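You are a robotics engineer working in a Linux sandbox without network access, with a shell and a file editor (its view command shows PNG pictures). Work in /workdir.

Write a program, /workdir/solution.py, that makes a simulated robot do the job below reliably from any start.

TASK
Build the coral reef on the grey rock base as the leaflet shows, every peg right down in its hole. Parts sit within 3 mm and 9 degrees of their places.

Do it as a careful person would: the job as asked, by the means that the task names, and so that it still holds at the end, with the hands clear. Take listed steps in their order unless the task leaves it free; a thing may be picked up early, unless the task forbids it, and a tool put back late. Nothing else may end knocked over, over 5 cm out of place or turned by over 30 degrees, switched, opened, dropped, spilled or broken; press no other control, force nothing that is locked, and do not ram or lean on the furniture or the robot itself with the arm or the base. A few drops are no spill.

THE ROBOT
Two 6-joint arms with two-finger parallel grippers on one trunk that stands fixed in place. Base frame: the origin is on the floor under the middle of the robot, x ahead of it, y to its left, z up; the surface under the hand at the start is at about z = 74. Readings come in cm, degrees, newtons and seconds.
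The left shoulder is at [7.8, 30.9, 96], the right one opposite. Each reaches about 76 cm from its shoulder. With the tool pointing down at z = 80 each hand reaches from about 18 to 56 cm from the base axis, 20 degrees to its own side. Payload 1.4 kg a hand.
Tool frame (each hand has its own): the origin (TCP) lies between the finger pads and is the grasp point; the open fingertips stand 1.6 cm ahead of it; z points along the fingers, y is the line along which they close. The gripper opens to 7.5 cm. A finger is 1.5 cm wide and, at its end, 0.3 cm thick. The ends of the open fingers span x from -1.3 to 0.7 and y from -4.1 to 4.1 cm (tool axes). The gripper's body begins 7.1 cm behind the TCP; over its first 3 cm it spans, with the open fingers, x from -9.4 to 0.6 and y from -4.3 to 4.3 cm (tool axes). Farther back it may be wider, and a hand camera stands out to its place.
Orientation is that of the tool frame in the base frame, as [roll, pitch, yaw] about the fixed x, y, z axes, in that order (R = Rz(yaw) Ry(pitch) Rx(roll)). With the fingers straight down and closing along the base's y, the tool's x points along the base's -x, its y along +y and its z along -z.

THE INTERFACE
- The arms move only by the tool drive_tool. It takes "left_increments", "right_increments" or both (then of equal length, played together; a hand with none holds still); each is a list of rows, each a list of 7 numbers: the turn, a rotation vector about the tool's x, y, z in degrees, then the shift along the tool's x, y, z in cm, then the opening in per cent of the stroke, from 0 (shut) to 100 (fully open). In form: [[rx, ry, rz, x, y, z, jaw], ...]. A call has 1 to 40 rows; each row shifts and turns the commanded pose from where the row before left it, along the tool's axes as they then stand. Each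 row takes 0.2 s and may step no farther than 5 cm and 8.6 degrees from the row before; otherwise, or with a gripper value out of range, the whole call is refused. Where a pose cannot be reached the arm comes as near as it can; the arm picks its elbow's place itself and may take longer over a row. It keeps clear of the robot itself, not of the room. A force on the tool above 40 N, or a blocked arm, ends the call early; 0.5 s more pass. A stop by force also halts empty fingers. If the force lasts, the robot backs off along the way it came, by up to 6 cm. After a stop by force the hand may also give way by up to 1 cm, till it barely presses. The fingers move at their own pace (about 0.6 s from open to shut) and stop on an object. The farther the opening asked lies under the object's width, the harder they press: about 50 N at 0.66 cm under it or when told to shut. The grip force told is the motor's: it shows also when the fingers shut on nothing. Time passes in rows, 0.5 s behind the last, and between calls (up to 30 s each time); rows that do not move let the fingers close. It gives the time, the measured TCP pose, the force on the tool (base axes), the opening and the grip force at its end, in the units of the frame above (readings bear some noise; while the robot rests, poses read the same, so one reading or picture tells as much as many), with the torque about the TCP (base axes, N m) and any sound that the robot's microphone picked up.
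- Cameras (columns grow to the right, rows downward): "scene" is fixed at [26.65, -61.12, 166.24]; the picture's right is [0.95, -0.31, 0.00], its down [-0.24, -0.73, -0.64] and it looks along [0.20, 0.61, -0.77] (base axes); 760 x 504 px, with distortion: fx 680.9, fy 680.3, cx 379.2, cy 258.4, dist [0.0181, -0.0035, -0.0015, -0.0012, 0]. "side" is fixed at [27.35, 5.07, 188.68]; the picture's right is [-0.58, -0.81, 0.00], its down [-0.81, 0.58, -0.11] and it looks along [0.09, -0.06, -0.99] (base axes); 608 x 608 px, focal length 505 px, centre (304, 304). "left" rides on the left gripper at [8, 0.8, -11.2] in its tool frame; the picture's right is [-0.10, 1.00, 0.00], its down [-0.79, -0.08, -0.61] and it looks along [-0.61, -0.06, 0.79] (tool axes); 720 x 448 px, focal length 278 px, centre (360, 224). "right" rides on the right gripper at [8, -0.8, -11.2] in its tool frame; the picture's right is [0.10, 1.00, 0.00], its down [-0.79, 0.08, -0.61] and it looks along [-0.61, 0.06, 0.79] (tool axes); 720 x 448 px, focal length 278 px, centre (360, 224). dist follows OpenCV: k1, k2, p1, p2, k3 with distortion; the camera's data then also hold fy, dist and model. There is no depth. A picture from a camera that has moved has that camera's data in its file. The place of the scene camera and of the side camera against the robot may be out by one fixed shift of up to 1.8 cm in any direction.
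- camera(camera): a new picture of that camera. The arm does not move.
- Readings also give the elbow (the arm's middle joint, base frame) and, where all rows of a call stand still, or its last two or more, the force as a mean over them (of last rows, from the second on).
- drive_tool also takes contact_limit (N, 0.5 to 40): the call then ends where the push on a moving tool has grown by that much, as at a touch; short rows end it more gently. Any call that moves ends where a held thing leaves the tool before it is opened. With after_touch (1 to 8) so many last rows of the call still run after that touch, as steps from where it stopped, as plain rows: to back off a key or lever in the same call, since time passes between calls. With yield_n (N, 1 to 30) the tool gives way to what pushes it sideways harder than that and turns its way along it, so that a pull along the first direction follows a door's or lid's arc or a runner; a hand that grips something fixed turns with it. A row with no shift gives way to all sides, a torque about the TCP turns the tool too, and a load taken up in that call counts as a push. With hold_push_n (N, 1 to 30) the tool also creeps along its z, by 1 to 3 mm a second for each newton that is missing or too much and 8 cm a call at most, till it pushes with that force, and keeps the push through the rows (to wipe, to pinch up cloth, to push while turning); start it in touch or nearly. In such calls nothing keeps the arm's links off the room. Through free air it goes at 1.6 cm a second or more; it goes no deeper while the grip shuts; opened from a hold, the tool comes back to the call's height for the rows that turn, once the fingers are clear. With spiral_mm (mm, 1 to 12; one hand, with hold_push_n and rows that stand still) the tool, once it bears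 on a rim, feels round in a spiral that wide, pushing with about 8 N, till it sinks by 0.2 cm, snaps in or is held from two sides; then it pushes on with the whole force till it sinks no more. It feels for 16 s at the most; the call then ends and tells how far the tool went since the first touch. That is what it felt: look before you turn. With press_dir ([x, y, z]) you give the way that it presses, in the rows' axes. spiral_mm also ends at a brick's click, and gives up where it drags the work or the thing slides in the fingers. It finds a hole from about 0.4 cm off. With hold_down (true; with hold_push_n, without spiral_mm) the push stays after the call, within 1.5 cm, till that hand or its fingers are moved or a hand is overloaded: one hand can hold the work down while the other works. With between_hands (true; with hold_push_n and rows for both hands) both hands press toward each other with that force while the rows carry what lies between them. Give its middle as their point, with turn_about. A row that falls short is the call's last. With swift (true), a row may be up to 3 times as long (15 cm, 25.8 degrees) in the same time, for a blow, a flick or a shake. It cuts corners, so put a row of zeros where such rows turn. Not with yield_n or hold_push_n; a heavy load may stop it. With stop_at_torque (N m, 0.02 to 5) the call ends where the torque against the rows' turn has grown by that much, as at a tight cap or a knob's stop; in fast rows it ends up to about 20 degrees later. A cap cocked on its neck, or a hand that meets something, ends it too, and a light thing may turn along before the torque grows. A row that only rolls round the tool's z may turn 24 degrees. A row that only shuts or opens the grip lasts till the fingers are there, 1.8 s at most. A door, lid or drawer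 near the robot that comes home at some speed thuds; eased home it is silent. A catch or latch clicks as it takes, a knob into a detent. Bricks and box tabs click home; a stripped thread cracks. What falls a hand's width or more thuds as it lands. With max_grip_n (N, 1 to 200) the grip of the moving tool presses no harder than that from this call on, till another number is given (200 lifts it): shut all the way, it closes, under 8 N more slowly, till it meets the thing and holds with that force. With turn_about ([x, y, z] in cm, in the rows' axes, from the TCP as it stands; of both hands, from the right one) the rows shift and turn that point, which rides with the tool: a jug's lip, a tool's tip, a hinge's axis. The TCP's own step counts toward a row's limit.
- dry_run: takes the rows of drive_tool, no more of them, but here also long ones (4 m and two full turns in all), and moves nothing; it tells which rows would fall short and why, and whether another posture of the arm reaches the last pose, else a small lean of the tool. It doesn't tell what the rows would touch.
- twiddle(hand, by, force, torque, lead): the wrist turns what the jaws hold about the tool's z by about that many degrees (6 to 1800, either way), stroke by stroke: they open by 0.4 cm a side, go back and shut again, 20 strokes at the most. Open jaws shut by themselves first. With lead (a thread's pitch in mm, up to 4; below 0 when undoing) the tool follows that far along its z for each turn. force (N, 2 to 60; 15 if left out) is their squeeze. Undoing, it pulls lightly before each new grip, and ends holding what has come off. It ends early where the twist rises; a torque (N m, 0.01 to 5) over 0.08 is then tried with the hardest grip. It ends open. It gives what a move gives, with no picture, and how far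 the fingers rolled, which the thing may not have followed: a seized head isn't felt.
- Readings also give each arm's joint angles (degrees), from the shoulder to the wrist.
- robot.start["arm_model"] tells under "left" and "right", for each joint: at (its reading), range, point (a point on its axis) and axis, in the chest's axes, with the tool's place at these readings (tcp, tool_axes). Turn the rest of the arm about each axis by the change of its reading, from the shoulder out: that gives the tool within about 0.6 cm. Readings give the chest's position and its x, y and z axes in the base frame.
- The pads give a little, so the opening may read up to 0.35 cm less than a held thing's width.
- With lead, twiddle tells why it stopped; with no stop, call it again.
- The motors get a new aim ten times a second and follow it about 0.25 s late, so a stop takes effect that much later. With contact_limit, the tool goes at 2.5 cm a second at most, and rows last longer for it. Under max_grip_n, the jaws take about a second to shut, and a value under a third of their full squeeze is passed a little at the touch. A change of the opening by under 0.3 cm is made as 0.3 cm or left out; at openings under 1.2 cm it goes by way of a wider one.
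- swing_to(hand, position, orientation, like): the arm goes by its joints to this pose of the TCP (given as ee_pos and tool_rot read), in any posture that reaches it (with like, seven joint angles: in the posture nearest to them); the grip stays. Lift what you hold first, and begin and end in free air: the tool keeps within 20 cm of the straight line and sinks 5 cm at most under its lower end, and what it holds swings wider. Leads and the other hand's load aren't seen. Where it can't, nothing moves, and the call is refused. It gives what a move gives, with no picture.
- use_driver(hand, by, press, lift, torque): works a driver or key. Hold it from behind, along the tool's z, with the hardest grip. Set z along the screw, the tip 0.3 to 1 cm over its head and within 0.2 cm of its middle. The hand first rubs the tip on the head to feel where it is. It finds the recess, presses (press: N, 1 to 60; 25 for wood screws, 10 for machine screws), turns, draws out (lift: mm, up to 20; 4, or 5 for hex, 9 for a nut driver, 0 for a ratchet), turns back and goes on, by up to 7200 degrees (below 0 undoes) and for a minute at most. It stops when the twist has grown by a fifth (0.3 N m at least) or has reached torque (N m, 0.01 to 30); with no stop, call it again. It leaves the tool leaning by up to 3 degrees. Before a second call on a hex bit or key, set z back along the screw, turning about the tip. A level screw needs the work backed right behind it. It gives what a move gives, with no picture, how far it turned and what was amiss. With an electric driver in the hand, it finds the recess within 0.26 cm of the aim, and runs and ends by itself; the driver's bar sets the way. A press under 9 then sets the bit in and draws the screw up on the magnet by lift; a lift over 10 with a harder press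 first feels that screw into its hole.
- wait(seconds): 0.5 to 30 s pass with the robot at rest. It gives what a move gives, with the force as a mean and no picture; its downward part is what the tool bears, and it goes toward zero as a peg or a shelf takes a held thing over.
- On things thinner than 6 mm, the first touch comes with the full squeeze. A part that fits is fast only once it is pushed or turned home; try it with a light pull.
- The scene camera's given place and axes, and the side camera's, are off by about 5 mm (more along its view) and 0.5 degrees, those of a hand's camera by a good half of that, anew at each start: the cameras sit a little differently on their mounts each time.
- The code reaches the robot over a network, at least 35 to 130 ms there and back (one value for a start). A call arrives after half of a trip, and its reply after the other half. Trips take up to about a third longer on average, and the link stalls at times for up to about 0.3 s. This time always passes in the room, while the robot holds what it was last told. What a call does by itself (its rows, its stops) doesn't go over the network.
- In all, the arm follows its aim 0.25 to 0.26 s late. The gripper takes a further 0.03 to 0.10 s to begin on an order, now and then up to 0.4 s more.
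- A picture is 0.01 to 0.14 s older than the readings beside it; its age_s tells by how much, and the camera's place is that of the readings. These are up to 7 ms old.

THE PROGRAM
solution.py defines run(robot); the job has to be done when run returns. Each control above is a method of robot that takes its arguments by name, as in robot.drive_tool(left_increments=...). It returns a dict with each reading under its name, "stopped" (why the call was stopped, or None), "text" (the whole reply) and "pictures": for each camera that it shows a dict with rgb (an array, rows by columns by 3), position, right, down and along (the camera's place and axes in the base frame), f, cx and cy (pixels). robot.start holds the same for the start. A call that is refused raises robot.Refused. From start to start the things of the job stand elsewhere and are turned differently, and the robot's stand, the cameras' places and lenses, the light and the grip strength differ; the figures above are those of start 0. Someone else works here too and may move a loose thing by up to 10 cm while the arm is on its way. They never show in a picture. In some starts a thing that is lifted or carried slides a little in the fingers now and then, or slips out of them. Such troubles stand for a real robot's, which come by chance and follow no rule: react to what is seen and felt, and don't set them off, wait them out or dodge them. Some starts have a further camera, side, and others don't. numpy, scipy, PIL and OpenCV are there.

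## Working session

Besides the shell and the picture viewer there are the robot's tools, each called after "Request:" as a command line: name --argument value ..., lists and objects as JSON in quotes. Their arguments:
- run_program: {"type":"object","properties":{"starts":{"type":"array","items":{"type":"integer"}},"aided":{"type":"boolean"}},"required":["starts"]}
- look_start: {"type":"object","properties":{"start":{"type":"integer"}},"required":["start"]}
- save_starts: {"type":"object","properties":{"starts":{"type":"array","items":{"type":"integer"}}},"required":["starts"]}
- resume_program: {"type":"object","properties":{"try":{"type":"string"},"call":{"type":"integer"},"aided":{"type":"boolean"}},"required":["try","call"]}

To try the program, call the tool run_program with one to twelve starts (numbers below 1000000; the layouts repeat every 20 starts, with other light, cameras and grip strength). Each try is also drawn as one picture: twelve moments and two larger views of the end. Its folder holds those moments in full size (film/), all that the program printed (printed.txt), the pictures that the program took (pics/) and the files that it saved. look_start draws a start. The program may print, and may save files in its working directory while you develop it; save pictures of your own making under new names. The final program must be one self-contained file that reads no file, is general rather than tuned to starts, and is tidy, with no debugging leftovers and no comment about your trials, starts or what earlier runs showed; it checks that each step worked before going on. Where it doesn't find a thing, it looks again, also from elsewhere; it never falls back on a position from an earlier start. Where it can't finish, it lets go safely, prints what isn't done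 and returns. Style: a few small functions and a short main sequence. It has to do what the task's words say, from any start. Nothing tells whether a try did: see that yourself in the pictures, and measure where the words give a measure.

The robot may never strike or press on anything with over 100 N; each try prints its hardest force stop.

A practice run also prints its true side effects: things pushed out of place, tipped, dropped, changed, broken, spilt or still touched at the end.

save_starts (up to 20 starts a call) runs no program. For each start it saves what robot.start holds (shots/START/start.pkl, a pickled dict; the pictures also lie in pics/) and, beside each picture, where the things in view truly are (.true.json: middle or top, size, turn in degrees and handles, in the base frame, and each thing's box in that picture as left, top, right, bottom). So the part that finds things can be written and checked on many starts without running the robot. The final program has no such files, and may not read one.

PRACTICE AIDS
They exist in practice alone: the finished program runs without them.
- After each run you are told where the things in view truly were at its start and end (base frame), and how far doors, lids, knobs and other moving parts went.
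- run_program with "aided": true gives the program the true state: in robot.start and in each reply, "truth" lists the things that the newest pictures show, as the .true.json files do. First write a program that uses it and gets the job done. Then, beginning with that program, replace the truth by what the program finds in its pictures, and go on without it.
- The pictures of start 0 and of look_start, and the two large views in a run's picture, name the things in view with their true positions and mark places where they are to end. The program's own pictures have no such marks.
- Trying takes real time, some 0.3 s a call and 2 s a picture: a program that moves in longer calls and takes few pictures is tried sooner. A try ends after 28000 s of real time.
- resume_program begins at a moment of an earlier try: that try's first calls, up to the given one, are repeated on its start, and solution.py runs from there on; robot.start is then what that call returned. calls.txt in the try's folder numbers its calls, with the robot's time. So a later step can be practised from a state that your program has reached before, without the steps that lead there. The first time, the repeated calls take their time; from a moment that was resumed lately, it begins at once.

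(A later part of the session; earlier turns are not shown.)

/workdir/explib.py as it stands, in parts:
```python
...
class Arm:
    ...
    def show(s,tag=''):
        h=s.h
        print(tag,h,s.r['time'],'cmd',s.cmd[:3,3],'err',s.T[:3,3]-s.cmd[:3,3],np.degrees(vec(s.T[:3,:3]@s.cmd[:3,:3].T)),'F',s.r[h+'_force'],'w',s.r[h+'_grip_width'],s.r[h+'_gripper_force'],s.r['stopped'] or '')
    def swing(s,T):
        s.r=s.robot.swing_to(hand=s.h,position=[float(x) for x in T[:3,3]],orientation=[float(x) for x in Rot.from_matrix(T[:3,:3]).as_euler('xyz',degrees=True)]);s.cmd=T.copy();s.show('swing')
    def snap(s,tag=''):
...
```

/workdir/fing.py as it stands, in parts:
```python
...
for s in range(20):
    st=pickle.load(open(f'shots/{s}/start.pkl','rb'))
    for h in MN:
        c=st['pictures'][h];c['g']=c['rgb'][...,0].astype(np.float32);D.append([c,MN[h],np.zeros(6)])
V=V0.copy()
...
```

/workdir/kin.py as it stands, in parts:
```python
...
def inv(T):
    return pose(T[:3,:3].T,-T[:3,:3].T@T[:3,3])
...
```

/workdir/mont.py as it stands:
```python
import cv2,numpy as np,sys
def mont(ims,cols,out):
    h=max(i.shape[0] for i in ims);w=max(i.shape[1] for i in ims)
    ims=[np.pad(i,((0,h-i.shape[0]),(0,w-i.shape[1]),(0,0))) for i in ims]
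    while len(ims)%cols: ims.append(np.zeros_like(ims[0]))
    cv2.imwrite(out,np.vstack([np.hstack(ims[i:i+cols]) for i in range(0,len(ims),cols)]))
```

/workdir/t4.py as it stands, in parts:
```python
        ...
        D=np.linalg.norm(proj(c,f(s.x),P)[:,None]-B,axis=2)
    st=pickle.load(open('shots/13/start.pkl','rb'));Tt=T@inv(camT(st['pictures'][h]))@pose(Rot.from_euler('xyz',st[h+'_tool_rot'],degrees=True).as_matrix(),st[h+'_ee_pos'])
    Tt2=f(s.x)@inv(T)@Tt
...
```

View /workdir/v/a.png

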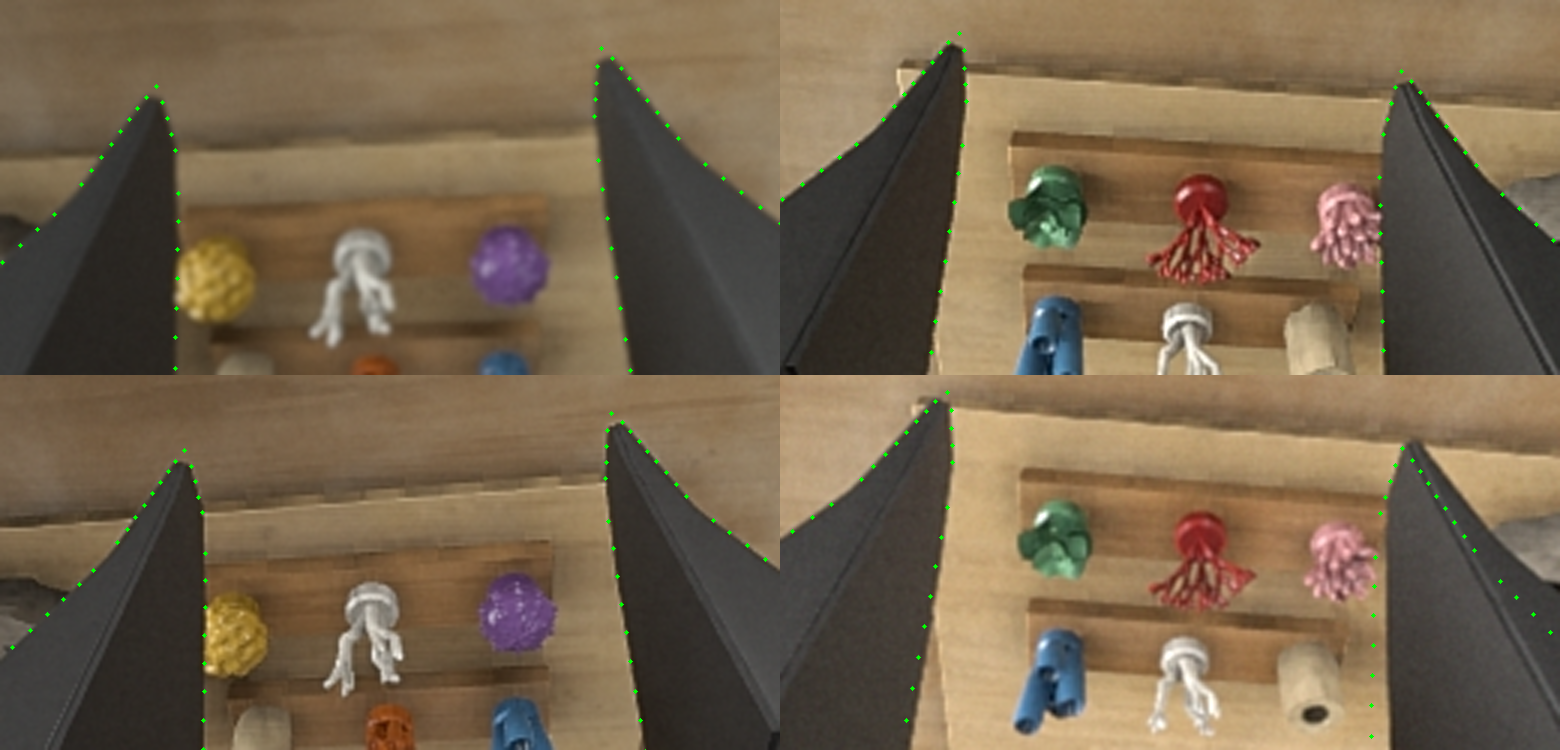

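```bash
cd /workdir; mkdir -p src; cat > src/a_geom.py <<'E'
import cv2
import numpy as np
from scipy.spatial.transform import Rotation

UP = np.array([0.0, 0.0, 1.0])


# ---------------------------------------------------------------- poses (cm, 4 x 4 matrices)

def turn(vector):
    return Rotation.from_rotvec(vector).as_matrix()


def turn_vector(matrix):
    return Rotation.from_matrix(matrix[:3, :3]).as_rotvec()


def pose(place=(0, 0, 0), axes=np.eye(3)):
    matrix = np.eye(4)
    matrix[:3, :3], matrix[:3, 3] = axes, place
    return matrix


def flat(x, y, z=0.0, yaw=0.0):
    return pose((x, y, z), turn(np.radians(yaw) * UP))


def inverse(matrix):
    return pose(-matrix[:3, :3].T @ matrix[:3, 3], matrix[:3, :3].T)


def carry(matrix, points):
    return np.asarray(points, float) @ matrix[:3, :3].T + matrix[:3, 3]


def nudged(matrix, step):
    """The pose turned about its own origin by step[:3] and shifted by step[3:], in the outer axes."""
    return pose(matrix[:3, 3] + step[3:], turn(step[:3]) @ matrix[:3, :3])


def step_to(start, end):
    return np.r_[turn_vector(end[:3, :3] @ start[:3, :3].T), end[:3, 3] - start[:3, 3]]


def raised(matrix, height):
    return pose((0, 0, height)) @ matrix


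def tool_axes(heading, tilt, side=0.0):
    """Fingers down, tilted towards a heading, then rolled about the tool's x."""
    heading, tilt, side = np.radians([heading, tilt, side])
    return turn([0, 0, heading]) @ turn([0, np.pi - tilt, 0]) @ turn([side, 0, 0])


def spread(degrees, cm):
    """Covariance of a step (turn, shift) with these standard deviations."""
    return np.diag(np.r_[np.radians(degrees) * np.ones(3), cm * np.ones(3)] ** 2)


def unit(vectors):
    return vectors / np.maximum(np.linalg.norm(vectors, axis=-1, keepdims=True), 1e-9)


E
cat > src/b_vision.py <<'E'
# ---------------------------------------------------------------- fitting outlines to pictures
# An outline is an array with one row a point: place (3), outward direction (3), direction along
# the edge (3) and the mix of log red, green and blue that rises outward across the edge (3).

class View:
    """A picture with its camera."""

    def __init__(self, picture):
        self.rgb = picture["rgb"]
        self.log = np.log(self.rgb.astype(np.float32) + 20)
        axes = np.array([picture["right"], picture["down"], picture["along"]]).T
        self.pose = pose(picture["position"], Rotation.from_matrix(axes).as_matrix())
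        self.focal = np.array([picture["f"], picture.get("fy", picture["f"])])
        self.centre = np.array([picture["cx"], picture["cy"]]) - 0.5
        self.k1 = picture.get("dist", [0])[0]
        self.clear = np.ones(self.rgb.shape[:2], np.uint8)
        self.slopes = {}

    def pixels(self, points):
        local = carry(inverse(self.pose), points)
        ray = local[..., :2] / np.maximum(local[..., 2:], 0.5)
        return ray * (1 + self.k1 * (ray ** 2).sum(-1, keepdims=True)) * self.focal + self.centre

    def on_level(self, pixels, height):
        ray = (np.asarray(pixels, float) - self.centre) / self.focal
        ray = ray / (1 + self.k1 * (ray ** 2).sum(-1, keepdims=True))
        ray = np.c_[ray, np.ones(len(ray))] @ self.pose[:3, :3].T
        return self.pose[:3, 3] + ray * (height - self.pose[2, 3]) / np.minimum(ray[:, 2:], -0.01)

    def shows(self, points):
        at = np.rint(self.pixels(points)).astype(int)
        size = np.array(self.clear.shape[::-1])
        inside = ((at > 3) & (at < size - 4)).all(1) & (carry(inverse(self.pose), points)[:, 2] > 2)
        at = np.clip(at, 0, size - 1)
        return inside & (self.clear[at[:, 1], at[:, 0]] > 0)

    def slope(self, blur):
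        if blur not in self.slopes:
            soft = cv2.GaussianBlur(self.log, (0, 0), blur)
            self.slopes[blur] = [g * np.float32(2.5 * blur) for g in np.gradient(soft, axis=(1, 0))]
        return self.slopes[blur]

    def trace(self, edges, about):
        """Pixels of an outline, their normals, and how they move when the outline is nudged about a point."""
        points = edges[:, :3]
        at = self.pixels(points)
        rate = np.stack([(self.pixels(points + 0.01 * axis) - at) / 0.01 for axis in np.eye(3)], -1)
        normal = unit(np.einsum("nij,nj->ni", rate, edges[:, 6:9]))[:, ::-1] * [1, -1]
        normal *= np.sign(np.einsum("ni,nij,nj->n", normal, rate, edges[:, 3:6]))[:, None]
        return at, normal, np.concatenate([np.cross((points - about)[:, None], rate), rate], -1)

    def find_edges(self, at, normal, mix, reach):
        """How far along each normal the edge lies, and how strong it is."""
        steps = np.arange(-reach - 1, reach + 1.1, 0.5)
        line = at[:, None] + normal[:, None] * steps[:, None]
        across = (normal[:, ::-1] * [1, -1])[:, None]
        level = np.einsum("nsc,nc->ns", sum(sample(self.log, line + k * across) for k in (-1, 0, 1)) / 3, mix)
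        rise, steps = level[:, 2:] - level[:, :-2], steps[1:-1]
        best = (rise * np.exp(-0.5 * (steps / (reach + 0.5)) ** 2))[:, 1:-1].argmax(1) + 1
        before, peak, after = (rise[np.arange(len(at)), best + k] for k in (-1, 0, 1))
        finer = np.clip(0.5 * (before - after) / np.minimum(before - 2 * peak + after, -1e-9), -1, 1)
        return steps[best] + 0.5 * finer, peak * (peak >= before) * (peak >= after)


def sample(image, pixels):
    return cv2.remap(image, pixels.astype(np.float32), None, cv2.INTER_LINEAR, borderMode=cv2.BORDER_REPLICATE)


def moved(matrix, edges):
    axes = matrix[:3, :3].T
    return np.c_[carry(matrix, edges[:, :3]), edges[:, 3:6] @ axes, edges[:, 6:9] @ axes, edges[:, 9:]]


def outline(points, outward, along, mix):
    points = np.asarray(points, float)
    return np.hstack([points] + [np.broadcast_to(part, points.shape) for part in (outward, along, mix)])


def line(start, end, outward, mix, count):
    start, end = np.array(start, float), np.array(end, float)
    share = (np.arange(count)[:, None] + 1) / (count + 1)
    return outline(start + share * (end - start), outward, unit(end - start), mix)


def rough_step(sights, about, cover):
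    """The nudge, out of many drawn from its covariance, that lays the outlines best on edges."""
    traces = []
    for view, edges in sights:
        edges = edges[::1 + len(edges) // 160]
        traces.append((view, edges[:, 9:], *view.trace(edges, about)))
    scatter = max(np.median(np.einsum("nij,jk,nik->n", rate, cover, rate)) for *_, rate in traces) ** 0.5
    root, rng = np.linalg.cholesky(cover), np.random.default_rng(0)
    draws = 1.3 * rng.normal(size=(int(np.clip(150 * scatter ** 2, 1500, 16000)), 6))
    for blur in (3.0, 2.0, 1.4, 1.0):
        score = -0.6 * (draws ** 2).sum(1)
        for view, mix, at, normal, rate in traces:
            where = at + (draws @ root.T @ rate.reshape(-1, 6).T).reshape(len(draws), -1, 2)
            rise = sum(np.einsum("dnc,nc->dn", sample(slope, where), (mix * normal[:, [k]]).astype(np.float32))
                       for k, slope in enumerate(view.slope(blur)))
            score += np.tanh(np.maximum(rise, -0.05) / 0.4).sum(1)
        best = draws[np.argsort(-score)[:40]]
        draws = np.vstack([best, np.repeat(best, 30, 0) + rng.normal(size=(1200, 6)) * min(0.5, 0.7 * blur / scatter)])
    return root @ best[0]


def fit(views, edges_in, guess, cover, rough=True):
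    """Fits a thing's pose to pictures; edges_in(view, pose) gives the outline that a view should show.

    Returns the pose, its covariance, the number of outline points found and their share of all.
    """
    found, left, hits, total = guess, cover, 0, 0
    for reach in (None, 3, 2, 2, 1.5)[not rough:]:
        sights = [(view, edges) for view in views if len(edges := edges_in(view, found))]
        if not sights:
            return guess, cover, 0, 0.0
        if reach is None:
            found = nudged(found, rough_step(sights, found[:3, 3], cover))
            continue
        rows, gaps, strong = [], [], []
        for view, edges in sights:
            at, normal, rate = view.trace(edges, found[:3, 3])
            gap, strength = view.find_edges(at, normal, edges[:, 9:], reach)
            rows.append(np.einsum("ni,nij->nj", normal, rate))
            gaps.append(gap)
            strong.append(np.clip((strength - 0.03) / 0.15, 0, 1))
        rows, gaps, strong = np.vstack(rows), np.concatenate(gaps), np.concatenate(strong)
        step, prior = np.zeros(6), np.linalg.inv(cover)
        for _ in range(4):
            miss = gaps - rows @ step
            weight = strong / (1 + (miss / (0.4 * reach)) ** 2) ** 2 / 0.8 ** 2
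            left = np.linalg.inv(prior + rows.T * weight @ rows)
            step = left @ (rows.T * weight @ gaps + prior @ step_to(found, guess))
        found = nudged(found, step)
        hits, total = int(((abs(miss) < 0.9) & (strong > 0)).sum()), len(gaps)
    return found, left, hits, hits / total


E
cat > fing2.py <<'E'
exec(open('src/a_geom.py').read()+open('src/b_vision.py').read())
import pickle,time
from mont import mont
np.set_printoptions(precision=3,suppress=True,linewidth=200)
MN={'left':pose([8.0,.78,-11.15],turn(np.radians([-28.43,-31.39,91.75]))),'right':pose([8.0,-.77,-11.13],turn(np.radians([-30.57,-27.73,81.07])))}
V0=np.array([[.8,5.49,-4.4],[.75,4.34,-1.5],[.55,3.95,1.3],[.6,3.68,1.4],[-.5,3.62,1.],[-4,3.78,-3.2]])
OUT=[(0,1,0),(0,1,0),(1,0,1),(0,-1,0),(0,-1,0)];NS=[8,8,1,4,10]
def edges(V):
    e=np.vstack([line(a,b,o,[.6,.4,0],n) for a,b,o,n in zip(V[:-1],V[1:],OUT,NS)])
    return np.vstack([e,moved(np.diag([1.,-1,1,1]),e)])
D=[]
for s in range(20):
    st=pickle.load(open(f'shots/{s}/start.pkl','rb'))
    for h in MN:
        v=View(st['pictures'][h]);v.pose=MN[h];D.append(v)
V=V0.copy();C=spread(.3,.22)
for it in range(6):
    A=np.eye(18)*3.;b=(V-V0).ravel()*3.;ds=[];t=time.time();sh=[]
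    for v in D:
        T,left,n,share=fit([v],lambda v,T:moved(T,edges(V)),np.eye(4),C);v.slopes={}
        d=step_to(np.eye(4),T);ds.append(d);sh.append(share);v.T=T
        e=moved(T,edges(V));at,nr,rate=v.trace(e,T[:3,3]);gap,st=v.find_edges(at,nr,e[:,9:],2)
        w=(st>.08)/np.sqrt(1+(gap/.6)**2)/.4
        Jp=np.einsum('ni,nij->nj',nr,rate)*w[:,None]
        Jx=np.array([((v.pixels(moved(T,edges(V+k.reshape(6,3)*1e-4))[:,:3])-at)*nr).sum(1)/1e-4 for k in np.eye(18)]).T*w[:,None]
        W=1/np.sqrt(np.diag(C));r=np.r_[-gap*w,W*d];Jp=np.vstack([Jp,np.diag(W)]);Jx=np.vstack([Jx,np.zeros((6,18))])
        K=Jx.T@Jp@np.linalg.inv(Jp.T@Jp);A+=Jx.T@Jx-K@Jp.T@Jx;b+=Jx.T@r-K@Jp.T@r
    V-=np.linalg.solve(A,b).reshape(6,3);print(time.time()-t,np.min(sh),np.mean(sh))
print(V.round(2).tolist());d=np.array(ds);d[:,:3]=np.degrees(d[:,:3]);print(d.mean(0),d.std(0),abs(d).max(0));print(d[26:28])
o=[]
for v in D[24:28]:
    im=cv2.resize(v.rgb[165:290,230:490,::-1],None,fx=3,fy=3,interpolation=cv2.INTER_CUBIC)
    for p in v.pixels(moved(v.T,edges(V))[:,:3]): cv2.circle(im,tuple(((p+.5-[230,165])*3).astype(int).tolist()),2,(0,255,0),-1)
    o.append(im)
mont(o,2,'v/a.png')
E
python3 fing2.py
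```

```text
2.0743443965911865 0.7903225806451613 0.8778225806451612
2.100503444671631 0.7741935483870968 0.8814516129032256
2.0884618759155273 0.8225806451612904 0.9358870967741936
2.0867865085601807 0.8225806451612904 0.9108870967741935
2.0940511226654053 0.7903225806451613 0.8923387096774194
2.135038137435913 0.8225806451612904 0.9245967741935484
[[1.05, 5.32, -4.47], [1.01, 4.23, -1.76], [1.01, 3.74, 0.91], [1.18, 3.57, 1.06], [-0.34, 3.53, 0.65], [-3.74, 3.69, -3.42]]
[ 0.023 -0.006 -0.015  0.006  0.004 -0.011] [0.102 0.085 0.062 0.226 0.172 0.275] [0.253 0.203 0.172 0.75  0.487 0.606]
[[ 0.095  0.021 -0.03  -0.085  0.183  0.229]
 [-0.066 -0.149 -0.004  0.75   0.005 -0.496]]
```

View /workdir/v/a.png

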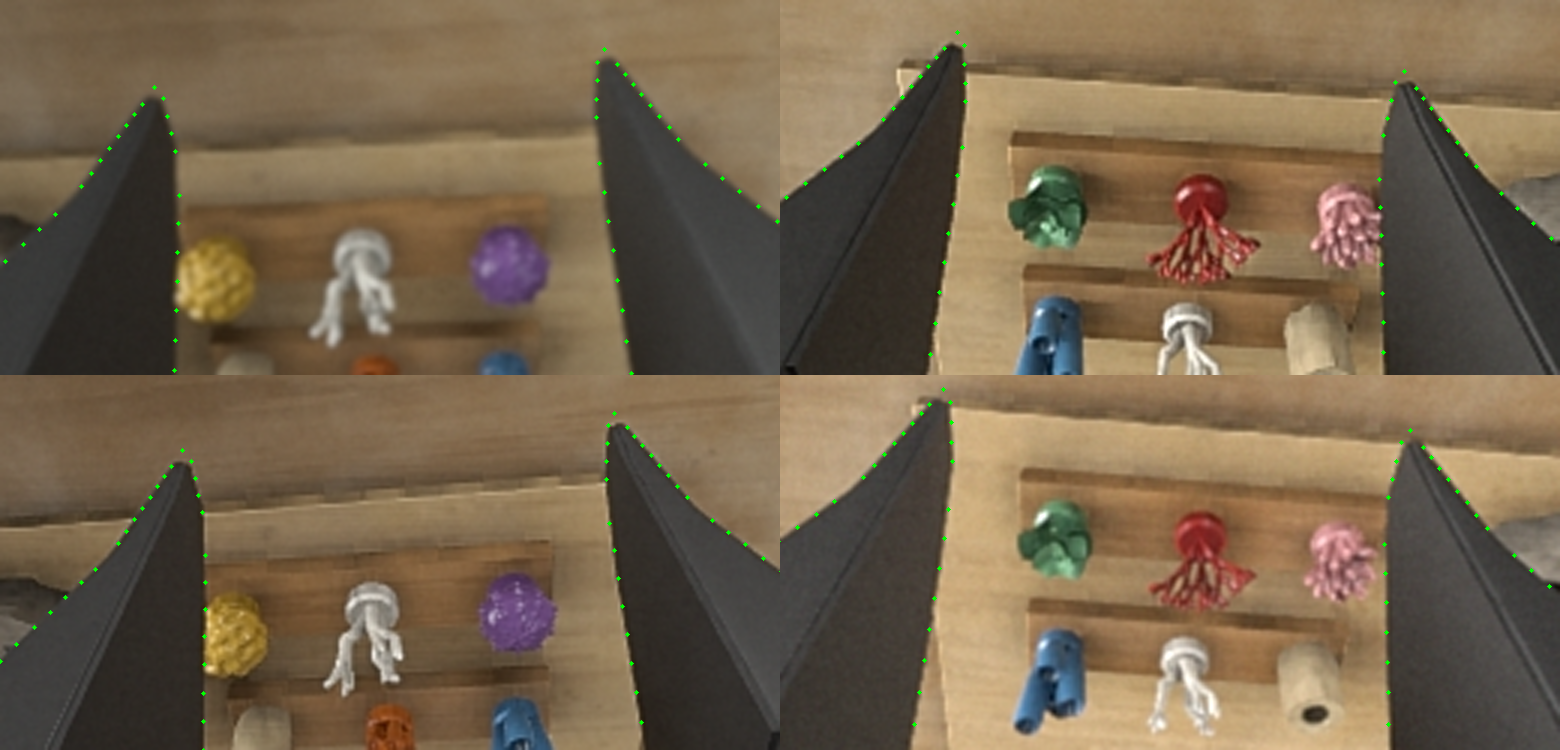

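```bash
cd /workdir; cat > t7.py <<'E'
exec(open('src/a_geom.py').read()+open('src/b_vision.py').read())
import pickle
np.set_printoptions(precision=2,suppress=True,linewidth=220)
L=pickle.load(open('runs/004_start13/log.pkl','rb'));x,V=pickle.load(open('ba1.pkl','rb'))
V=[(i,T) for i,T in V if L[i]['tag']=='view']
for name,dx,z,o in [('far top',2.1,76.6,1),('near top',-2.1,76.6,-1),('near bottom',-2.1,75.2,-1)]:
  for h in('left','right'):
    P=[]
    for i,T in V:
        if L[i]['hand']!=h:continue
        v=View(L[i]['pic']);v.pose=T;sy=1 if h=='left' else -1
        e=np.vstack([line((50.8+x0+dx,13+sy*a,z),(50.8+x0+dx,13+sy*(a+2),z),(o,0,0),(1,1,1),6) for x0 in(3.7,-4.8) for a in(23,30)])
        e=e[v.shows(e[:,:3])&(np.linalg.norm(e[:,:3]-T[:3,3],axis=1)<24)]
        if len(e)<3:continue
        at,n,_=v.trace(e,np.zeros(3));s=np.arange(-5,5.1,1)
        p=sample(v.log,at[:,None]+n[:,None]*s[:,None]);P.append(p-p[:,:1])
    P=np.median(np.vstack(P),0);print(name,h,'R',P[:,0],'G-R',P[:,1]-P[:,0],'B-R',P[:,2]-P[:,0])
E
python3 t7.py
```

```text
far top left R [ 0.    0.01  0.02  0.02 -0.1  -0.22 -0.21 -0.19 -0.17 -0.15 -0.13] G-R [0.   0.   0.01 0.01 0.05 0.07 0.08 0.09 0.09 0.09 0.08] B-R [0.   0.01 0.02 0.04 0.09 0.12 0.17 0.18 0.17 0.17 0.16]
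far top right R [ 0.    0.    0.01  0.02  0.02  0.01  0.   -0.   -0.01 -0.01  0.01] G-R [ 0.   -0.    0.    0.    0.01  0.03  0.05  0.06  0.07  0.09  0.08] B-R [0.   0.   0.01 0.01 0.03 0.07 0.1  0.12 0.15 0.16 0.14]
near top left R [ 0.    0.    0.01  0.01  0.02 -0.02 -0.06 -0.09 -0.12 -0.15 -0.19] G-R [ 0.    0.    0.    0.   -0.   -0.01 -0.02 -0.01 -0.01 -0.02 -0.01] B-R [ 0.   -0.   -0.   -0.   -0.   -0.02 -0.03 -0.02 -0.02 -0.03 -0.02]
near top right R [ 0.    0.    0.01  0.01 -0.04 -0.16 -0.26 -0.29 -0.3  -0.32 -0.34] G-R [ 0.   -0.    0.    0.01 -0.   -0.03 -0.05 -0.04 -0.04 -0.03 -0.03] B-R [ 0.    0.    0.01  0.02  0.02 -0.03 -0.1  -0.08 -0.07 -0.06 -0.06]
near bottom left R [ 0.   -0.03 -0.05 -0.09 -0.12 -0.12 -0.09 -0.07 -0.05 -0.02  0.01] G-R [ 0.   -0.    0.01  0.03  0.04  0.07  0.08  0.09  0.09  0.08  0.09] B-R [0.   0.01 0.02 0.06 0.12 0.2  0.2  0.21 0.21 0.2  0.21]
near bottom right R [ 0.   -0.03 -0.05 -0.07 -0.06 -0.03  0.02  0.04  0.06  0.1   0.13] G-R [0.   0.   0.01 0.03 0.06 0.09 0.1  0.1  0.11 0.1  0.1 ] B-R [0.   0.01 0.04 0.07 0.13 0.18 0.21 0.23 0.22 0.22 0.22]
```

```bash
cd /workdir; cat > src/c_kit.py <<'E'
# ---------------------------------------------------------------- the kit
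# Board and base have their origin under the base's middle, with x towards the leaflet and z from the floor.
# A part has its origin where its peg begins.

BOARD_TOP, RACK_TOP, BASE_TOP = 75.2, 76.6, 78.0
PILLAR, LEDGE, PEG, COLLAR, CHAMFER = 4.2, 2.2, 1.2, 1.3, 0.1
HOLES = {"round": [0.73] * 16, "square": [0.63] * 4, "triangle": [0.52] * 3, "hexagon": [0.70] * 6,
         "slot": [0.425, 0.95] * 2}
LEDGE_HOLES = [("hexagon", 5.5), ("slot", 0.0), ("hexagon", -5.5)]
DARK, RACK_WOOD = np.full(3, 1 / 3), np.array([-2.5, 1.0, 1.5])

# kind: peg, height, radius
KINDS = {
    "cup coral": ("triangle", 3.2, 1.4), "rock pillar": ("square", PILLAR, 1.8), "tube sponge": ("round", 6.0, 1.8),
    "rock ledge": ("round", LEDGE, 2.2), "sea fan": ("slot", 6.2, 2.4), "staghorn coral": ("hexagon", 6.2, 1.8),
    "sea urchin": ("hexagon", 3.4, 1.9), "brain coral": ("square", 3.9, 1.9), "plate coral": ("slot", 4.0, 1.9),
    "sea anemone": ("triangle", 3.7, 1.8),
}
# In the leaflet's order: kind, seat in the racks (x, y, turn), place on the base (x, y, height over it)
LEAFLET = [
    ("cup coral", (3.7, 27.5, 30), (3.2, 0, 0)),
    ("rock pillar", (3.7, 20.5, 15), (3.2, 5.5, 0)),
    ("rock pillar", (3.7, -20.5, -30), (3.2, -5.5, 0)),
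    ("tube sponge", (3.7, 34.5, -15), (2.4, 11.8, 0)),
    ("tube sponge", (3.7, -34.5, 0), (2.4, -11.8, 0)),
    ("rock ledge", (14.2, 0, 0), (3.2, 0, PILLAR)),
    ("sea fan", (-4.8, -27.5, 10), (3.2, 0, PILLAR + LEDGE)),
    ("staghorn coral", (-4.8, 27.5, 25), (3.2, 5.5, PILLAR + LEDGE)),
    ("staghorn coral", (3.7, -27.5, 15), (3.2, -5.5, PILLAR + LEDGE)),
    ("sea urchin", (-4.8, 34.5, -20), (-4.5, 3.1, 0)),
    ("brain coral", (-4.8, 20.5, 0), (-3.8, 9.3, 0)),
    ("sea anemone", (-4.8, -20.5, -25), (-4.5, -3.1, 0)),
    ("plate coral", (-4.8, -34.5, 20), (-3.8, -9.3, 0)),
]


def polygon(shape, inset=0.0):
    """Corners of a hole's or peg's section, counter-clockwise."""
    sides = np.array(HOLES[shape]) - inset
    angle = np.pi + 2 * np.pi * np.arange(len(sides)) / len(sides)
    normals = np.c_[np.cos(angle), np.sin(angle)]
    return np.array([np.linalg.solve(normals[[i - 1, i]], sides[[i - 1, i]]) for i in range(len(sides))])


def rim(shape, height, mix, inset=0.0):
    corners = np.c_[polygon(shape, inset), np.full(len(HOLES[shape]), height)]
    return np.vstack([line(a, b, unit(np.cross(b - a, UP)), mix, max(1, 20 // len(corners)))
                      for a, b in zip(corners, np.roll(corners, -1, 0))])


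def hole_edges(shape, place, eye):
    """The dark opening ends at the chamfer's lower edge, or at its upper edge where that hides it."""
    edges = moved(place, rim(shape, -CHAMFER, DARK))
    up, outward = place[:3, 2], edges[:, 3:6]
    hidden = ((eye - edges[:, :3]) * (up - outward)).sum(1) < 0
    edges[hidden, :3] += CHAMFER * (outward[hidden] + up)
    return edges


def rack_edges(place, length, eye):
    edges = []
    for outward, half, other, count in (((1, 0, 0), 2.1, length / 2, 16), ((0, 1, 0), length / 2, 2.1, 4)):
        for normal in (np.array(outward), -np.array(outward)):
            facing = (carry(inverse(place), eye) - half * normal) @ normal > 0
            middle, span = half * normal + UP * (BOARD_TOP if facing else RACK_TOP), other * np.cross(UP, normal)
            edges.append(line(middle - span, middle + span, normal, RACK_WOOD, count))
    return moved(place, np.vstack(edges))


def unhidden(edges, view, balls):
    """Those points of an outline that the view shows and that no ball (x, y, z, radius) covers."""
    edges = edges[view.shows(edges[:, :3])]
    if not len(balls) or not len(edges):
        return edges
    sight, to_ball = edges[:, :3] - view.pose[:3, 3], balls[:, :3] - view.pose[:3, 3]
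    along = np.clip(sight @ to_ball.T / (sight ** 2).sum(1)[:, None], 0, 1)
    return edges[(np.linalg.norm(along[..., None] * sight[:, None] - to_ball, axis=2) > balls[:, 3]).all(1)]


class Part:
    def __init__(self, kind, seat, goal):
        self.kind = kind
        self.peg, self.height, self.radius = KINDS[kind]
        self.seat, self.goal = flat(*seat[:2], RACK_TOP, seat[2]), flat(*goal[:2], BASE_TOP + goal[2])
        self.state = "rack"
        self.pegs = [flat(0, 5.5), flat(0, -5.5)] if kind == "rock ledge" else [np.eye(4)]
        self.sockets = {"rock ledge": [(shape, flat(0, y, LEDGE)) for shape, y in LEDGE_HOLES],
                        "rock pillar": [("round", flat(0, 0, PILLAR))]}.get(kind, [])

    def balls(self, place):
        if self.kind == "rock ledge":
            balls = np.array([(x, y, 1.0, 1.2) for x in (-1.1, 1.1) for y in np.linspace(-7, 7, 9)])
        else:
            balls = np.array([(0, 0, z, self.radius) for z in np.arange(self.height - 1.3, 0.4, -1.0)])
        return np.c_[carry(place, balls[:, :3]), balls[:, 3]]


class Kit:
    """Where the board, the base and the parts are."""

    def __init__(self, board):
        self.board, self.base = board, board.copy()
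        self.parts = [Part(*row) for row in LEAFLET]

    def standing(self):
        return [(part, self.board @ part.seat if part.state == "rack" else self.base @ part.goal)
                for part in self.parts if part.state in ("rack", "built")]

    def balls(self, without=None):
        return np.vstack([part.balls(place) for part, place in self.standing() if part is not without])

    def open_holes(self):
        """Shape, place and owner of every hole that has no peg in it."""
        holes = [(part.peg, self.base @ part.goal, None) for part in self.parts if part.goal[2, 3] == BASE_TOP]
        holes += [(part.peg, self.board @ part.seat @ peg, None) for part in self.parts for peg in part.pegs]
        holes += [(shape, place @ socket, part) for part, place in self.standing() for shape, socket in part.sockets]
        pegs = np.array([(place @ peg)[:3, 3] for part, place in self.standing() for peg in part.pegs])
        return [hole for hole in holes if np.linalg.norm(pegs - hole[1][:3, 3], axis=1).min() > 1]

    def edges(self, view):
        eye, balls = view.pose[:3, 3], self.balls()
        edges = [unhidden(rack_edges(self.board @ flat(x, y), 17.9, eye), view, balls)
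                 for x in (3.7, -4.8) for y in (27.5, -27.5)]
        for shape, place, owner in self.open_holes():
            if unit(eye - place[:3, 3])[2] > 0.2:
                edges.append(unhidden(hole_edges(shape, place, eye), view, self.balls(owner) if owner else balls))
        return np.vstack(edges)


E
cat > src/d_arm.py <<'E'
# ---------------------------------------------------------------- the arms

JOINTS = [0, 1, 3, 4, 5, 6]
FINGER = np.array([(1.05, 5.32, -4.47), (1.01, 4.23, -1.76), (1.01, 3.74, 0.91),
                   (1.18, 3.57, 1.06), (-0.34, 3.53, 0.65), (-3.74, 3.69, -3.42)])
# What the readings miss: joint offsets, play, sag under the hand's weight, a shift of the whole arm
ERROR_SIZES = np.r_[np.radians([1.0, 1.5, 1.5, 2.0, 1.2, 1.0]), np.radians([0.12, 0.06, 0.06, 0.2, 0.3, 0.3]),
                    np.radians([0, 0.02, 0.03, 0.06, 0.06, 0.05]), 0.8, 0.8, 0.4]


def finger_edges(width=7.5):
    outward = [(0, 1, 0), (0, 1, 0), (1, 0, 1), (0, -1, 0), (0, -1, 0)]
    corners = FINGER - (0, 3.75 - width / 2, 0)
    edges = np.vstack([line(a, b, way, (0.6, 0.4, 0), count)
                       for a, b, way, count in zip(corners, corners[1:], outward, (8, 8, 0, 4, 10))])
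    return np.vstack([edges, moved(np.diag([1.0, -1, 1, 1]), edges)])


class Chain:
    """An arm's joints as the robot describes them."""

    def __init__(self, start, hand):
        model, chest = start["arm_model"][hand], np.array(start["chest position"])
        self.rest, self.limits = (np.radians(model[key])[JOINTS] for key in ("at", "range"))
        self.points, self.axes = np.array(model["point"])[JOINTS] + chest, unit(np.array(model["axis"])[JOINTS])
        self.tool = pose(model["tcp"] + chest, Rotation.from_matrix(np.transpose(model["tool_axes"])).as_matrix())

    def forward(self, angles):
        """The tool's pose, and a point on and the direction of each joint's axis."""
        link, points, axes = np.eye(4), [], []
        for point, axis, spin in zip(self.points, self.axes, turn(self.axes * (angles - self.rest)[:, None])):
            points.append(carry(link, point))
            axes.append(link[:3, :3] @ axis)
            link = link @ pose(point - spin @ point, spin)
        return link @ self.tool, np.array(points), np.array(axes)

    def solve(self, target, angles):
        """Joint angles for a pose, and how far they fall short of it."""
        weights = np.r_[10, 10, 10, 1, 1, 1]
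        for _ in range(40):
            tool, points, axes = self.forward(angles)
            gap = weights * step_to(tool, target)
            if np.linalg.norm(gap) < 0.002:
                break
            rate = np.c_[10 * axes, np.cross(axes, tool[:3, 3] - points)].T
            step = rate.T @ np.linalg.solve(rate @ rate.T + 0.1 * np.eye(6), gap)
            angles = np.clip(angles + step * min(1, 0.25 / abs(step).max()), *self.limits.T)
        return angles, np.linalg.norm(gap)

    def error(self, angles, errors):
        """What takes the tool from where it is read to where it is."""
        tool, points, axes = self.forward(angles)
        lever = (axes * np.cross(carry(tool, (-4.4, 0, -10)) - points, -UP)).sum(1)
        bent = self.forward(angles + errors[:6] + errors[6:12] + errors[12:18] * lever)[0]
        return pose(errors[18:]) @ bent @ inverse(tool)


class Arm:
    """One arm with its camera. Poses are true ones: the pictures teach it what its readings miss."""

    def __init__(self, robot, hand):
        self.robot, self.hand, self.reply = robot, hand, robot.start
        self.chain = Chain(robot.start, hand)
        self.errors, self.doubt = np.zeros(21), np.diag(ERROR_SIZES ** 2)
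        self.aim, self.jaw, self.seen_at = self.read(), 100.0, self.angles()
        self.mount = inverse(self.read()) @ View(robot.start["pictures"][hand]).pose

    def value(self, name):
        return self.reply[f"{self.hand}_{name}"]

    def angles(self):
        return np.radians(self.value("joint angles"))[JOINTS]

    def read(self):
        return pose(self.value("ee_pos"), Rotation.from_euler("xyz", self.value("tool_rot"), degrees=True).as_matrix())

    def tool(self, errors=None):
        return self.chain.error(self.angles(), self.errors if errors is None else errors) @ self.read()

    def find_fingers(self, view):
        """The open fingers in a picture tell how the camera sits on the hand."""
        view.pose = self.mount
        found, _, _, share = fit([view], lambda _, at: moved(at, finger_edges()), np.eye(4), spread(0.3, 0.25))
        if share > 0.6:
            self.mount = inverse(found) @ self.mount
        return share > 0.6

    def picture(self):
        view = View(self.robot.camera(camera=self.hand)["pictures"][self.hand])
        view.pose = self.mount
        finger = FINGER - (0, 3.75 - self.value("grip_width") / 2, 0)
        finger = np.vstack([finger, (-5.5, finger[-1, 1], -7), (1, finger[0, 1] + 1, -7)])
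        body = [(1, -6, -6), (1, 6, -6), (-5.5, 6, -6), (-5.5, -6, -6), (1, -6, -10), (1, 6, -10)]
        for points in (finger, finger * (1, -1, 1), body):
            cv2.fillConvexPoly(view.clear, cv2.convexHull(view.pixels(points).astype(np.int32)), 0)
        view.clear = cv2.erode(view.clear, np.ones((9, 9), np.uint8))
        view.pose = self.tool() @ self.mount
        return view

    def locate(self, view, scenery):
        """Corrects the view's and the arm's pose by the outlines that scenery(view) gives."""
        travel = abs(self.angles() - self.seen_at)
        keep = np.r_[np.ones(6), np.exp(-travel / 0.005 - 0.2), np.ones(9)]
        drift = np.r_[np.full(6, travel.sum() * 0.002 ** 2), np.zeros(15)]
        self.errors, self.seen_at = keep * self.errors, self.angles()
        self.doubt = np.outer(keep, keep) * self.doubt + np.diag((1 - keep ** 2) * ERROR_SIZES ** 2 + drift)
        tool = self.tool()
        rate = np.array([step_to(tool, self.tool(self.errors + 1e-5 * k)) / 1e-5 for k in np.eye(21)]).T
        cover = rate @ self.doubt @ rate.T + spread(0.03, 0.015)
        view.pose = tool @ self.mount
        edges, here = scenery(view), pose(tool[:3, 3])
        edges = moved(inverse(here), edges)
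        found, left, hits, share = fit([view], lambda _, at: moved(at, edges), here, cover)
        if hits < 12 or share < 0.35:
            return False
        view.pose = here @ inverse(found) @ view.pose
        gain = self.doubt @ rate.T @ np.linalg.inv(cover)
        for _ in range(2):
            before = step_to(tool, self.tool())
            self.errors = self.errors + gain @ (step_to(tool, view.pose @ inverse(self.mount)) - step_to(tool, self.tool()))
        self.doubt = self.doubt - gain @ (cover - left) @ gain.T
        self.last = dict(hits=hits, share=share, step=step_to(tool, self.tool()), sd=np.sqrt(np.diag(cover)), left=np.sqrt(np.diag(left)), edges=edges, here=here)
        return True


E
cat > off.py <<'E'
import glob
exec(''.join(open(f).read() for f in sorted(glob.glob('src/[a-d]_*.py'))))
import pickle,time,types
from mont import mont
np.set_printoptions(precision=2,suppress=True,linewidth=220)
def deg(s): return np.r_[np.degrees(s[:3]),s[3:]]
def draw(v,edges,k=1,box=None):
    x0,y0,x1,y1=box or (0,0,v.rgb.shape[1],v.rgb.shape[0])
    im=cv2.resize(np.ascontiguousarray(v.rgb[y0:y1,x0:x1,::-1]),None,fx=k,fy=k,interpolation=cv2.INTER_CUBIC)
    for p in v.pixels(edges[:,:3]): cv2.circle(im,tuple(((p+.5-[x0,y0])*k*4).astype(int).tolist()),4,(0,255,0),-1,shift=2)
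    return np.ascontiguousarray(im[::-1,::-1])
E
cat > t8.py <<'E'
exec(open('off.py').read())
L=pickle.load(open('runs/004_start13/log.pkl','rb'))
rb=types.SimpleNamespace(start=pickle.load(open('shots/13/start.pkl','rb')))
A={h:Arm(rb,h) for h in('left','right')};kit=Kit(flat(50.8,13))
for h,a in A.items(): print(a.find_fingers(View(rb.start['pictures'][h])))
o=[]
for i,l in enumerate(L):
    if l['tag']=='step' and i>6:continue
    a=A[l['hand']];a.reply=l['r'];rb.camera=lambda camera:{'pictures':{camera:l['pic']}}
    t=time.time();v=a.picture();ok=a.locate(v,kit.edges)
    z=a.last;print(i,a.hand[0],ok,z['hits'],'%.2f'%z['share'],'innov',deg(z['step']),'sd',deg(z['sd']),'left',z['left'][3:],'err',deg(step_to(a.read(),a.tool())),'%.2f'%(time.time()-t))
    if i in(54,57,63,64,69,74): o.append(draw(v,kit.edges(v))[150:])
mont(o,2,'v/a.png')
for a in A.values():print(np.degrees(a.errors[:18]),a.errors[18:])
E
python3 t8.py
```

```text
True
True
0 l True 139 0.79 innov [ 0.83  3.12 -0.43 -0.11  0.58 -0.48] sd [1.6  3.1  1.51 1.45 1.31 1.9 ] left [0.02 0.02 0.02] err [ 0.83  3.12 -0.43 -0.11  0.58 -0.48] 0.12
1 l True 153 0.85 innov [ 0.02 -0.03  0.    0.01 -0.03 -0.02] sd [0.29 0.3  0.29 0.11 0.11 0.09] left [0.02 0.02 0.02] err [ 0.85  3.08 -0.41 -0.09  0.55 -0.5 ] 0.06
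2 l True 140 0.80 innov [ 0.01  0.01 -0.11 -0.01 -0.06 -0.  ] sd [0.21 0.27 0.22 0.11 0.11 0.08] left [0.02 0.02 0.02] err [ 0.86  3.09 -0.52 -0.11  0.49 -0.5 ] 0.05
3 l True 140 0.82 innov [-0.02  0.02 -0.01 -0.02 -0.07 -0.02] sd [0.2  0.26 0.2  0.1  0.09 0.08] left [0.02 0.02 0.02] err [ 0.84  3.11 -0.52 -0.13  0.43 -0.52] 0.05
4 l True 141 0.84 innov [ 0.03  0.01 -0.11 -0.02 -0.05  0.  ] sd [0.2  0.26 0.22 0.11 0.11 0.08] left [0.02 0.02 0.02] err [ 0.87  3.12 -0.6  -0.15  0.41 -0.51] 0.05
5 l True 136 0.83 innov [ 0.02 -0.01 -0.06 -0.01 -0.05 -0.03] sd [0.21 0.24 0.28 0.1  0.11 0.08] left [0.02 0.02 0.02] err [ 0.88  3.11 -0.61 -0.14  0.39 -0.53] 0.05
6 l True 147 0.88 innov [-0.02  0.05 -0.04 -0.02 -0.01  0.  ] sd [0.19 0.2  0.21 0.08 0.11 0.05] left [0.01 0.01 0.02] err [ 0.87  3.16 -0.61 -0.16  0.41 -0.52] 0.05
43 l True 212 0.82 innov [ 0.19 -0.13  0.25  0.11  0.2  -0.02] sd [0.41 0.37 0.42 0.16 0.19 0.11] left [0.01 0.01 0.02] err [ 0.98  2.94 -0.19 -0.01  0.69 -0.18] 0.06
44 l True 145 0.76 innov [ 0.06  0.04 -0.06 -0.01  0.02 -0.07] sd [0.39 0.39 0.43 0.19 0.21 0.18] left [0.02 0.01 0.02] err [ 1.04  3.15 -0.46 -0.1   0.58 -0.79] 0.06
45 l True 163 0.78 innov [-0.18 -0.08 -0.12 -0.03 -0.19  0.03] sd [0.39 0.39 0.41 0.16 0.18 0.16] left [0.01 0.01 0.01] err [ 0.74  3.12 -0.5  -0.15  0.38 -0.47] 0.06
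46 l True 113 0.68 innov [ 0.15 -0.16 -0.08  0.09  0.15  0.07] sd [0.4  0.44 0.45 0.2  0.23 0.2 ] left [0.01 0.02 0.02] err [ 1.2   2.81 -0.57 -0.02  0.67 -0.45] 0.06
47 l True 206 0.79 innov [-0.11  0.05 -0.07 -0.07 -0.17 -0.06] sd [0.4  0.41 0.45 0.2  0.2  0.17] left [0.01 0.01 0.02] err [ 0.43  3.11 -0.55 -0.23  0.25 -0.29] 0.07
48 l True 213 0.81 innov [-0.13 -0.03 -0.03  0.02 -0.02  0.04] sd [0.38 0.36 0.42 0.16 0.19 0.13] left [0.01 0.01 0.01] err [ 1.04  2.92 -0.59 -0.1   0.59 -0.24] 0.07
49 l True 39 0.55 innov [ 0.27  0.75 -0.17 -0.3   0.12 -0.44] sd [0.39 0.4  0.43 0.17 0.24 0.22] left [0.04 0.04 0.03] err [ 1.09  3.81 -0.79 -0.33  0.47 -1.01] 0.06
50 l True 20 0.36 innov [-0.16 -0.43  0.01  0.15 -0.06  0.25] sd [0.37 0.37 0.41 0.15 0.23 0.17] left [0.07 0.04 0.06] err [ 0.86  3.26 -0.67 -0.11  0.33 -1.  ] 0.05
51 l True 202 0.83 innov [-0.01 -0.2   0.09  0.07 -0.03  0.06] sd [0.39 0.39 0.41 0.16 0.2  0.16] left [0.02 0.01 0.02] err [ 0.1   3.11 -0.53 -0.17  0.14 -0.31] 0.07
52 l True 163 0.76 innov [-0.04 -0.14  0.24  0.02  0.13  0.04] sd [0.28 0.31 0.39 0.14 0.17 0.1 ] left [0.02 0.02 0.03] err [-0.57  2.98 -0.35 -0.18  0.01 -0.29] 0.06
53 l True 115 0.74 innov [-0.05 -0.05  0.11  0.02 -0.04 -0.02] sd [0.37 0.32 0.4  0.14 0.19 0.12] left [0.02 0.02 0.05] err [-1.01  2.88 -0.38 -0.14 -0.26 -0.33] 0.07
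54 l True 91 0.66 innov [-0.02  0.04  0.13  0.01 -0.06 -0.05] sd [0.36 0.31 0.39 0.13 0.18 0.11] left [0.03 0.04 0.06] err [-1.33  2.81 -0.34 -0.1  -0.43 -0.38] 0.06
55 l True 30 0.75 innov [-0.09 -0.07  0.1   0.02 -0.01  0.01] sd [0.38 0.39 0.43 0.16 0.22 0.18] left [0.04 0.03 0.08] err [-0.99  3.08 -0.39 -0.19 -0.27 -0.56] 0.06
56 l True 210 0.82 innov [ 0.28 -0.   -0.02  0.05 -0.07  0.04] sd [0.41 0.39 0.43 0.15 0.22 0.17] left [0.03 0.04 0.05] err [-0.73  2.84 -0.41 -0.09 -0.36 -0.43] 0.06
57 l True 202 0.84 innov [-0.07  0.06  0.34 -0.11  0.16 -0.  ] sd [0.4  0.41 0.45 0.18 0.2  0.17] left [0.02 0.02 0.03] err [-0.58  3.   -0.14 -0.27 -0.05 -0.33] 0.07
58 l True 165 0.76 innov [ 0.11 -0.01  0.11 -0.02 -0.01  0.06] sd [0.37 0.32 0.41 0.14 0.17 0.1 ] left [0.03 0.04 0.04] err [-0.9   2.83 -0.15 -0.24 -0.31 -0.28] 0.06
59 l True 150 0.78 innov [ 0.07 -0.04  0.1  -0.02  0.05  0.05] sd [0.36 0.32 0.4  0.14 0.17 0.11] left [0.03 0.04 0.05] err [-1.26  2.59 -0.12 -0.17 -0.43 -0.24] 0.06
60 l True 65 0.79 innov [-0.15 -0.01  0.13 -0.04 -0.05  0.  ] sd [0.37 0.37 0.42 0.16 0.19 0.15] left [0.03 0.03 0.04] err [-1.09  2.85 -0.08 -0.28 -0.33 -0.37] 0.06
61 l True 213 0.82 innov [ 0.25 -0.08 -0.17  0.06  0.06 -0.01] sd [0.39 0.38 0.4  0.16 0.18 0.14] left [0.04 0.04 0.05] err [-0.67  2.59 -0.26 -0.17 -0.23 -0.28] 0.06
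62 r True 183 0.74 innov [-0.58  2.4  -1.18 -0.16 -0.24 -0.29] sd [1.36 3.14 1.5  1.54 1.18 1.57] left [0.04 0.05 0.05] err [-0.58  2.4  -1.18 -0.16 -0.24 -0.29] 0.14
63 r True 226 0.87 innov [ 0.08  0.03 -0.05 -0.05 -0.09 -0.01] sd [0.43 0.39 0.47 0.17 0.2  0.13] left [0.03 0.03 0.03] err [-0.86  2.26 -1.17 -0.1  -0.45 -0.32] 0.07
64 r True 197 0.76 innov [-0.11 -0.01  0.01 -0.01 -0.03 -0.02] sd [0.38 0.36 0.42 0.18 0.19 0.14] left [0.03 0.03 0.03] err [-1.31  1.99 -1.13  0.   -0.57 -0.35] 0.07
65 r True 104 0.67 innov [ 0.14  0.13  0.22 -0.08  0.16 -0.03] sd [0.38 0.36 0.41 0.15 0.18 0.12] left [0.03 0.05 0.04] err [-0.88  2.1  -0.89 -0.13 -0.32 -0.31] 0.08
66 r True 104 0.72 innov [-0.16 -0.01 -0.05 -0.01 -0.01  0.02] sd [0.38 0.4  0.43 0.16 0.19 0.15] left [0.03 0.04 0.03] err [-1.14  2.4  -1.07 -0.18 -0.38 -0.31] 0.06
67 r True 130 0.74 innov [ 0.12  0.04 -0.06  0.02  0.04  0.08] sd [0.37 0.37 0.42 0.16 0.22 0.18] left [0.04 0.07 0.08] err [-0.4   2.52 -1.09 -0.2  -0.15 -0.28] 0.06
68 r True 151 0.80 innov [-0.    0.15 -0.11 -0.   -0.05 -0.03] sd [0.36 0.33 0.4  0.14 0.19 0.15] left [0.03 0.03 0.05] err [-0.77  2.49 -1.18 -0.13 -0.34 -0.32] 0.06
69 r True 133 0.72 innov [-0.03  0.09  0.02 -0.05 -0.04 -0.05] sd [0.36 0.33 0.4  0.16 0.19 0.15] left [0.03 0.02 0.03] err [-1.1   2.35 -1.09 -0.08 -0.47 -0.37] 0.06
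70 r True 52 0.65 innov [ 0.01  0.08 -0.04 -0.07  0.08 -0.06] sd [0.39 0.36 0.41 0.15 0.21 0.16] left [0.03 0.02 0.05] err [-0.78  2.27 -1.11 -0.16 -0.29 -0.43] 0.06
71 r True 126 0.66 innov [-0.21 -0.23 -0.04  0.06  0.06  0.03] sd [0.39 0.41 0.44 0.17 0.22 0.19] left [0.03 0.06 0.06] err [-1.14  2.5  -1.12 -0.17 -0.24 -0.34] 0.05
72 r True 194 0.70 innov [-0.14  0.09  0.12  0.02 -0.09 -0.13] sd [0.39 0.39 0.44 0.2  0.22 0.21] left [0.02 0.01 0.02] err [-1.6   2.22 -0.96  0.01 -0.56 -0.61] 0.07
73 r True 169 0.75 innov [-0.16 -0.04 -0.02  0.14 -0.22 -0.02] sd [0.37 0.36 0.41 0.18 0.19 0.16] left [0.02 0.02 0.02] err [-1.7   2.21 -1.06  0.19 -0.78 -0.81] 0.06
74 r True 128 0.66 innov [-0.06 -0.01  0.2   0.03 -0.07  0.04] sd [0.34 0.32 0.38 0.16 0.17 0.15] left [0.02 0.02 0.02] err [-1.75  2.24 -0.87  0.25 -0.76 -0.87] 0.06
75 r True 128 0.80 innov [ 0.01 -0.05  0.02  0.07 -0.04 -0.11] sd [0.41 0.34 0.4  0.17 0.21 0.2 ] left [0.01 0.01 0.01] err [-1.52  1.84 -0.97  0.28 -0.8  -0.83] 0.06
76 r True 145 0.76 innov [-0.18 -0.26  0.15 -0.05  0.11  0.01] sd [0.36 0.39 0.43 0.2  0.2  0.19] left [0.02 0.02 0.02] err [-2.13  1.94 -0.95  0.13 -0.74 -0.77] 0.06
77 r True 186 0.75 innov [ 0.06  0.07  0.21 -0.05  0.11 -0.01] sd [0.37 0.36 0.42 0.18 0.19 0.16] left [0.02 0.02 0.01] err [-1.77  1.99 -0.74  0.03 -0.64 -0.63] 0.06
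[-0.21 -0.58  0.35  2.4  -0.26 -0.36  0.    0.01 -0.   -0.05  0.1  -0.13  0.    0.01  0.01  0.05  0.03  0.  ] [ 1.13 -0.02 -0.03]
[ 0.14  0.31  0.08  1.95  0.58  0.83  0.03  0.01 -0.01  0.01 -0.09 -0.05  0.   -0.    0.01  0.02  0.03  0.  ] [0.91 0.01 0.07]
```

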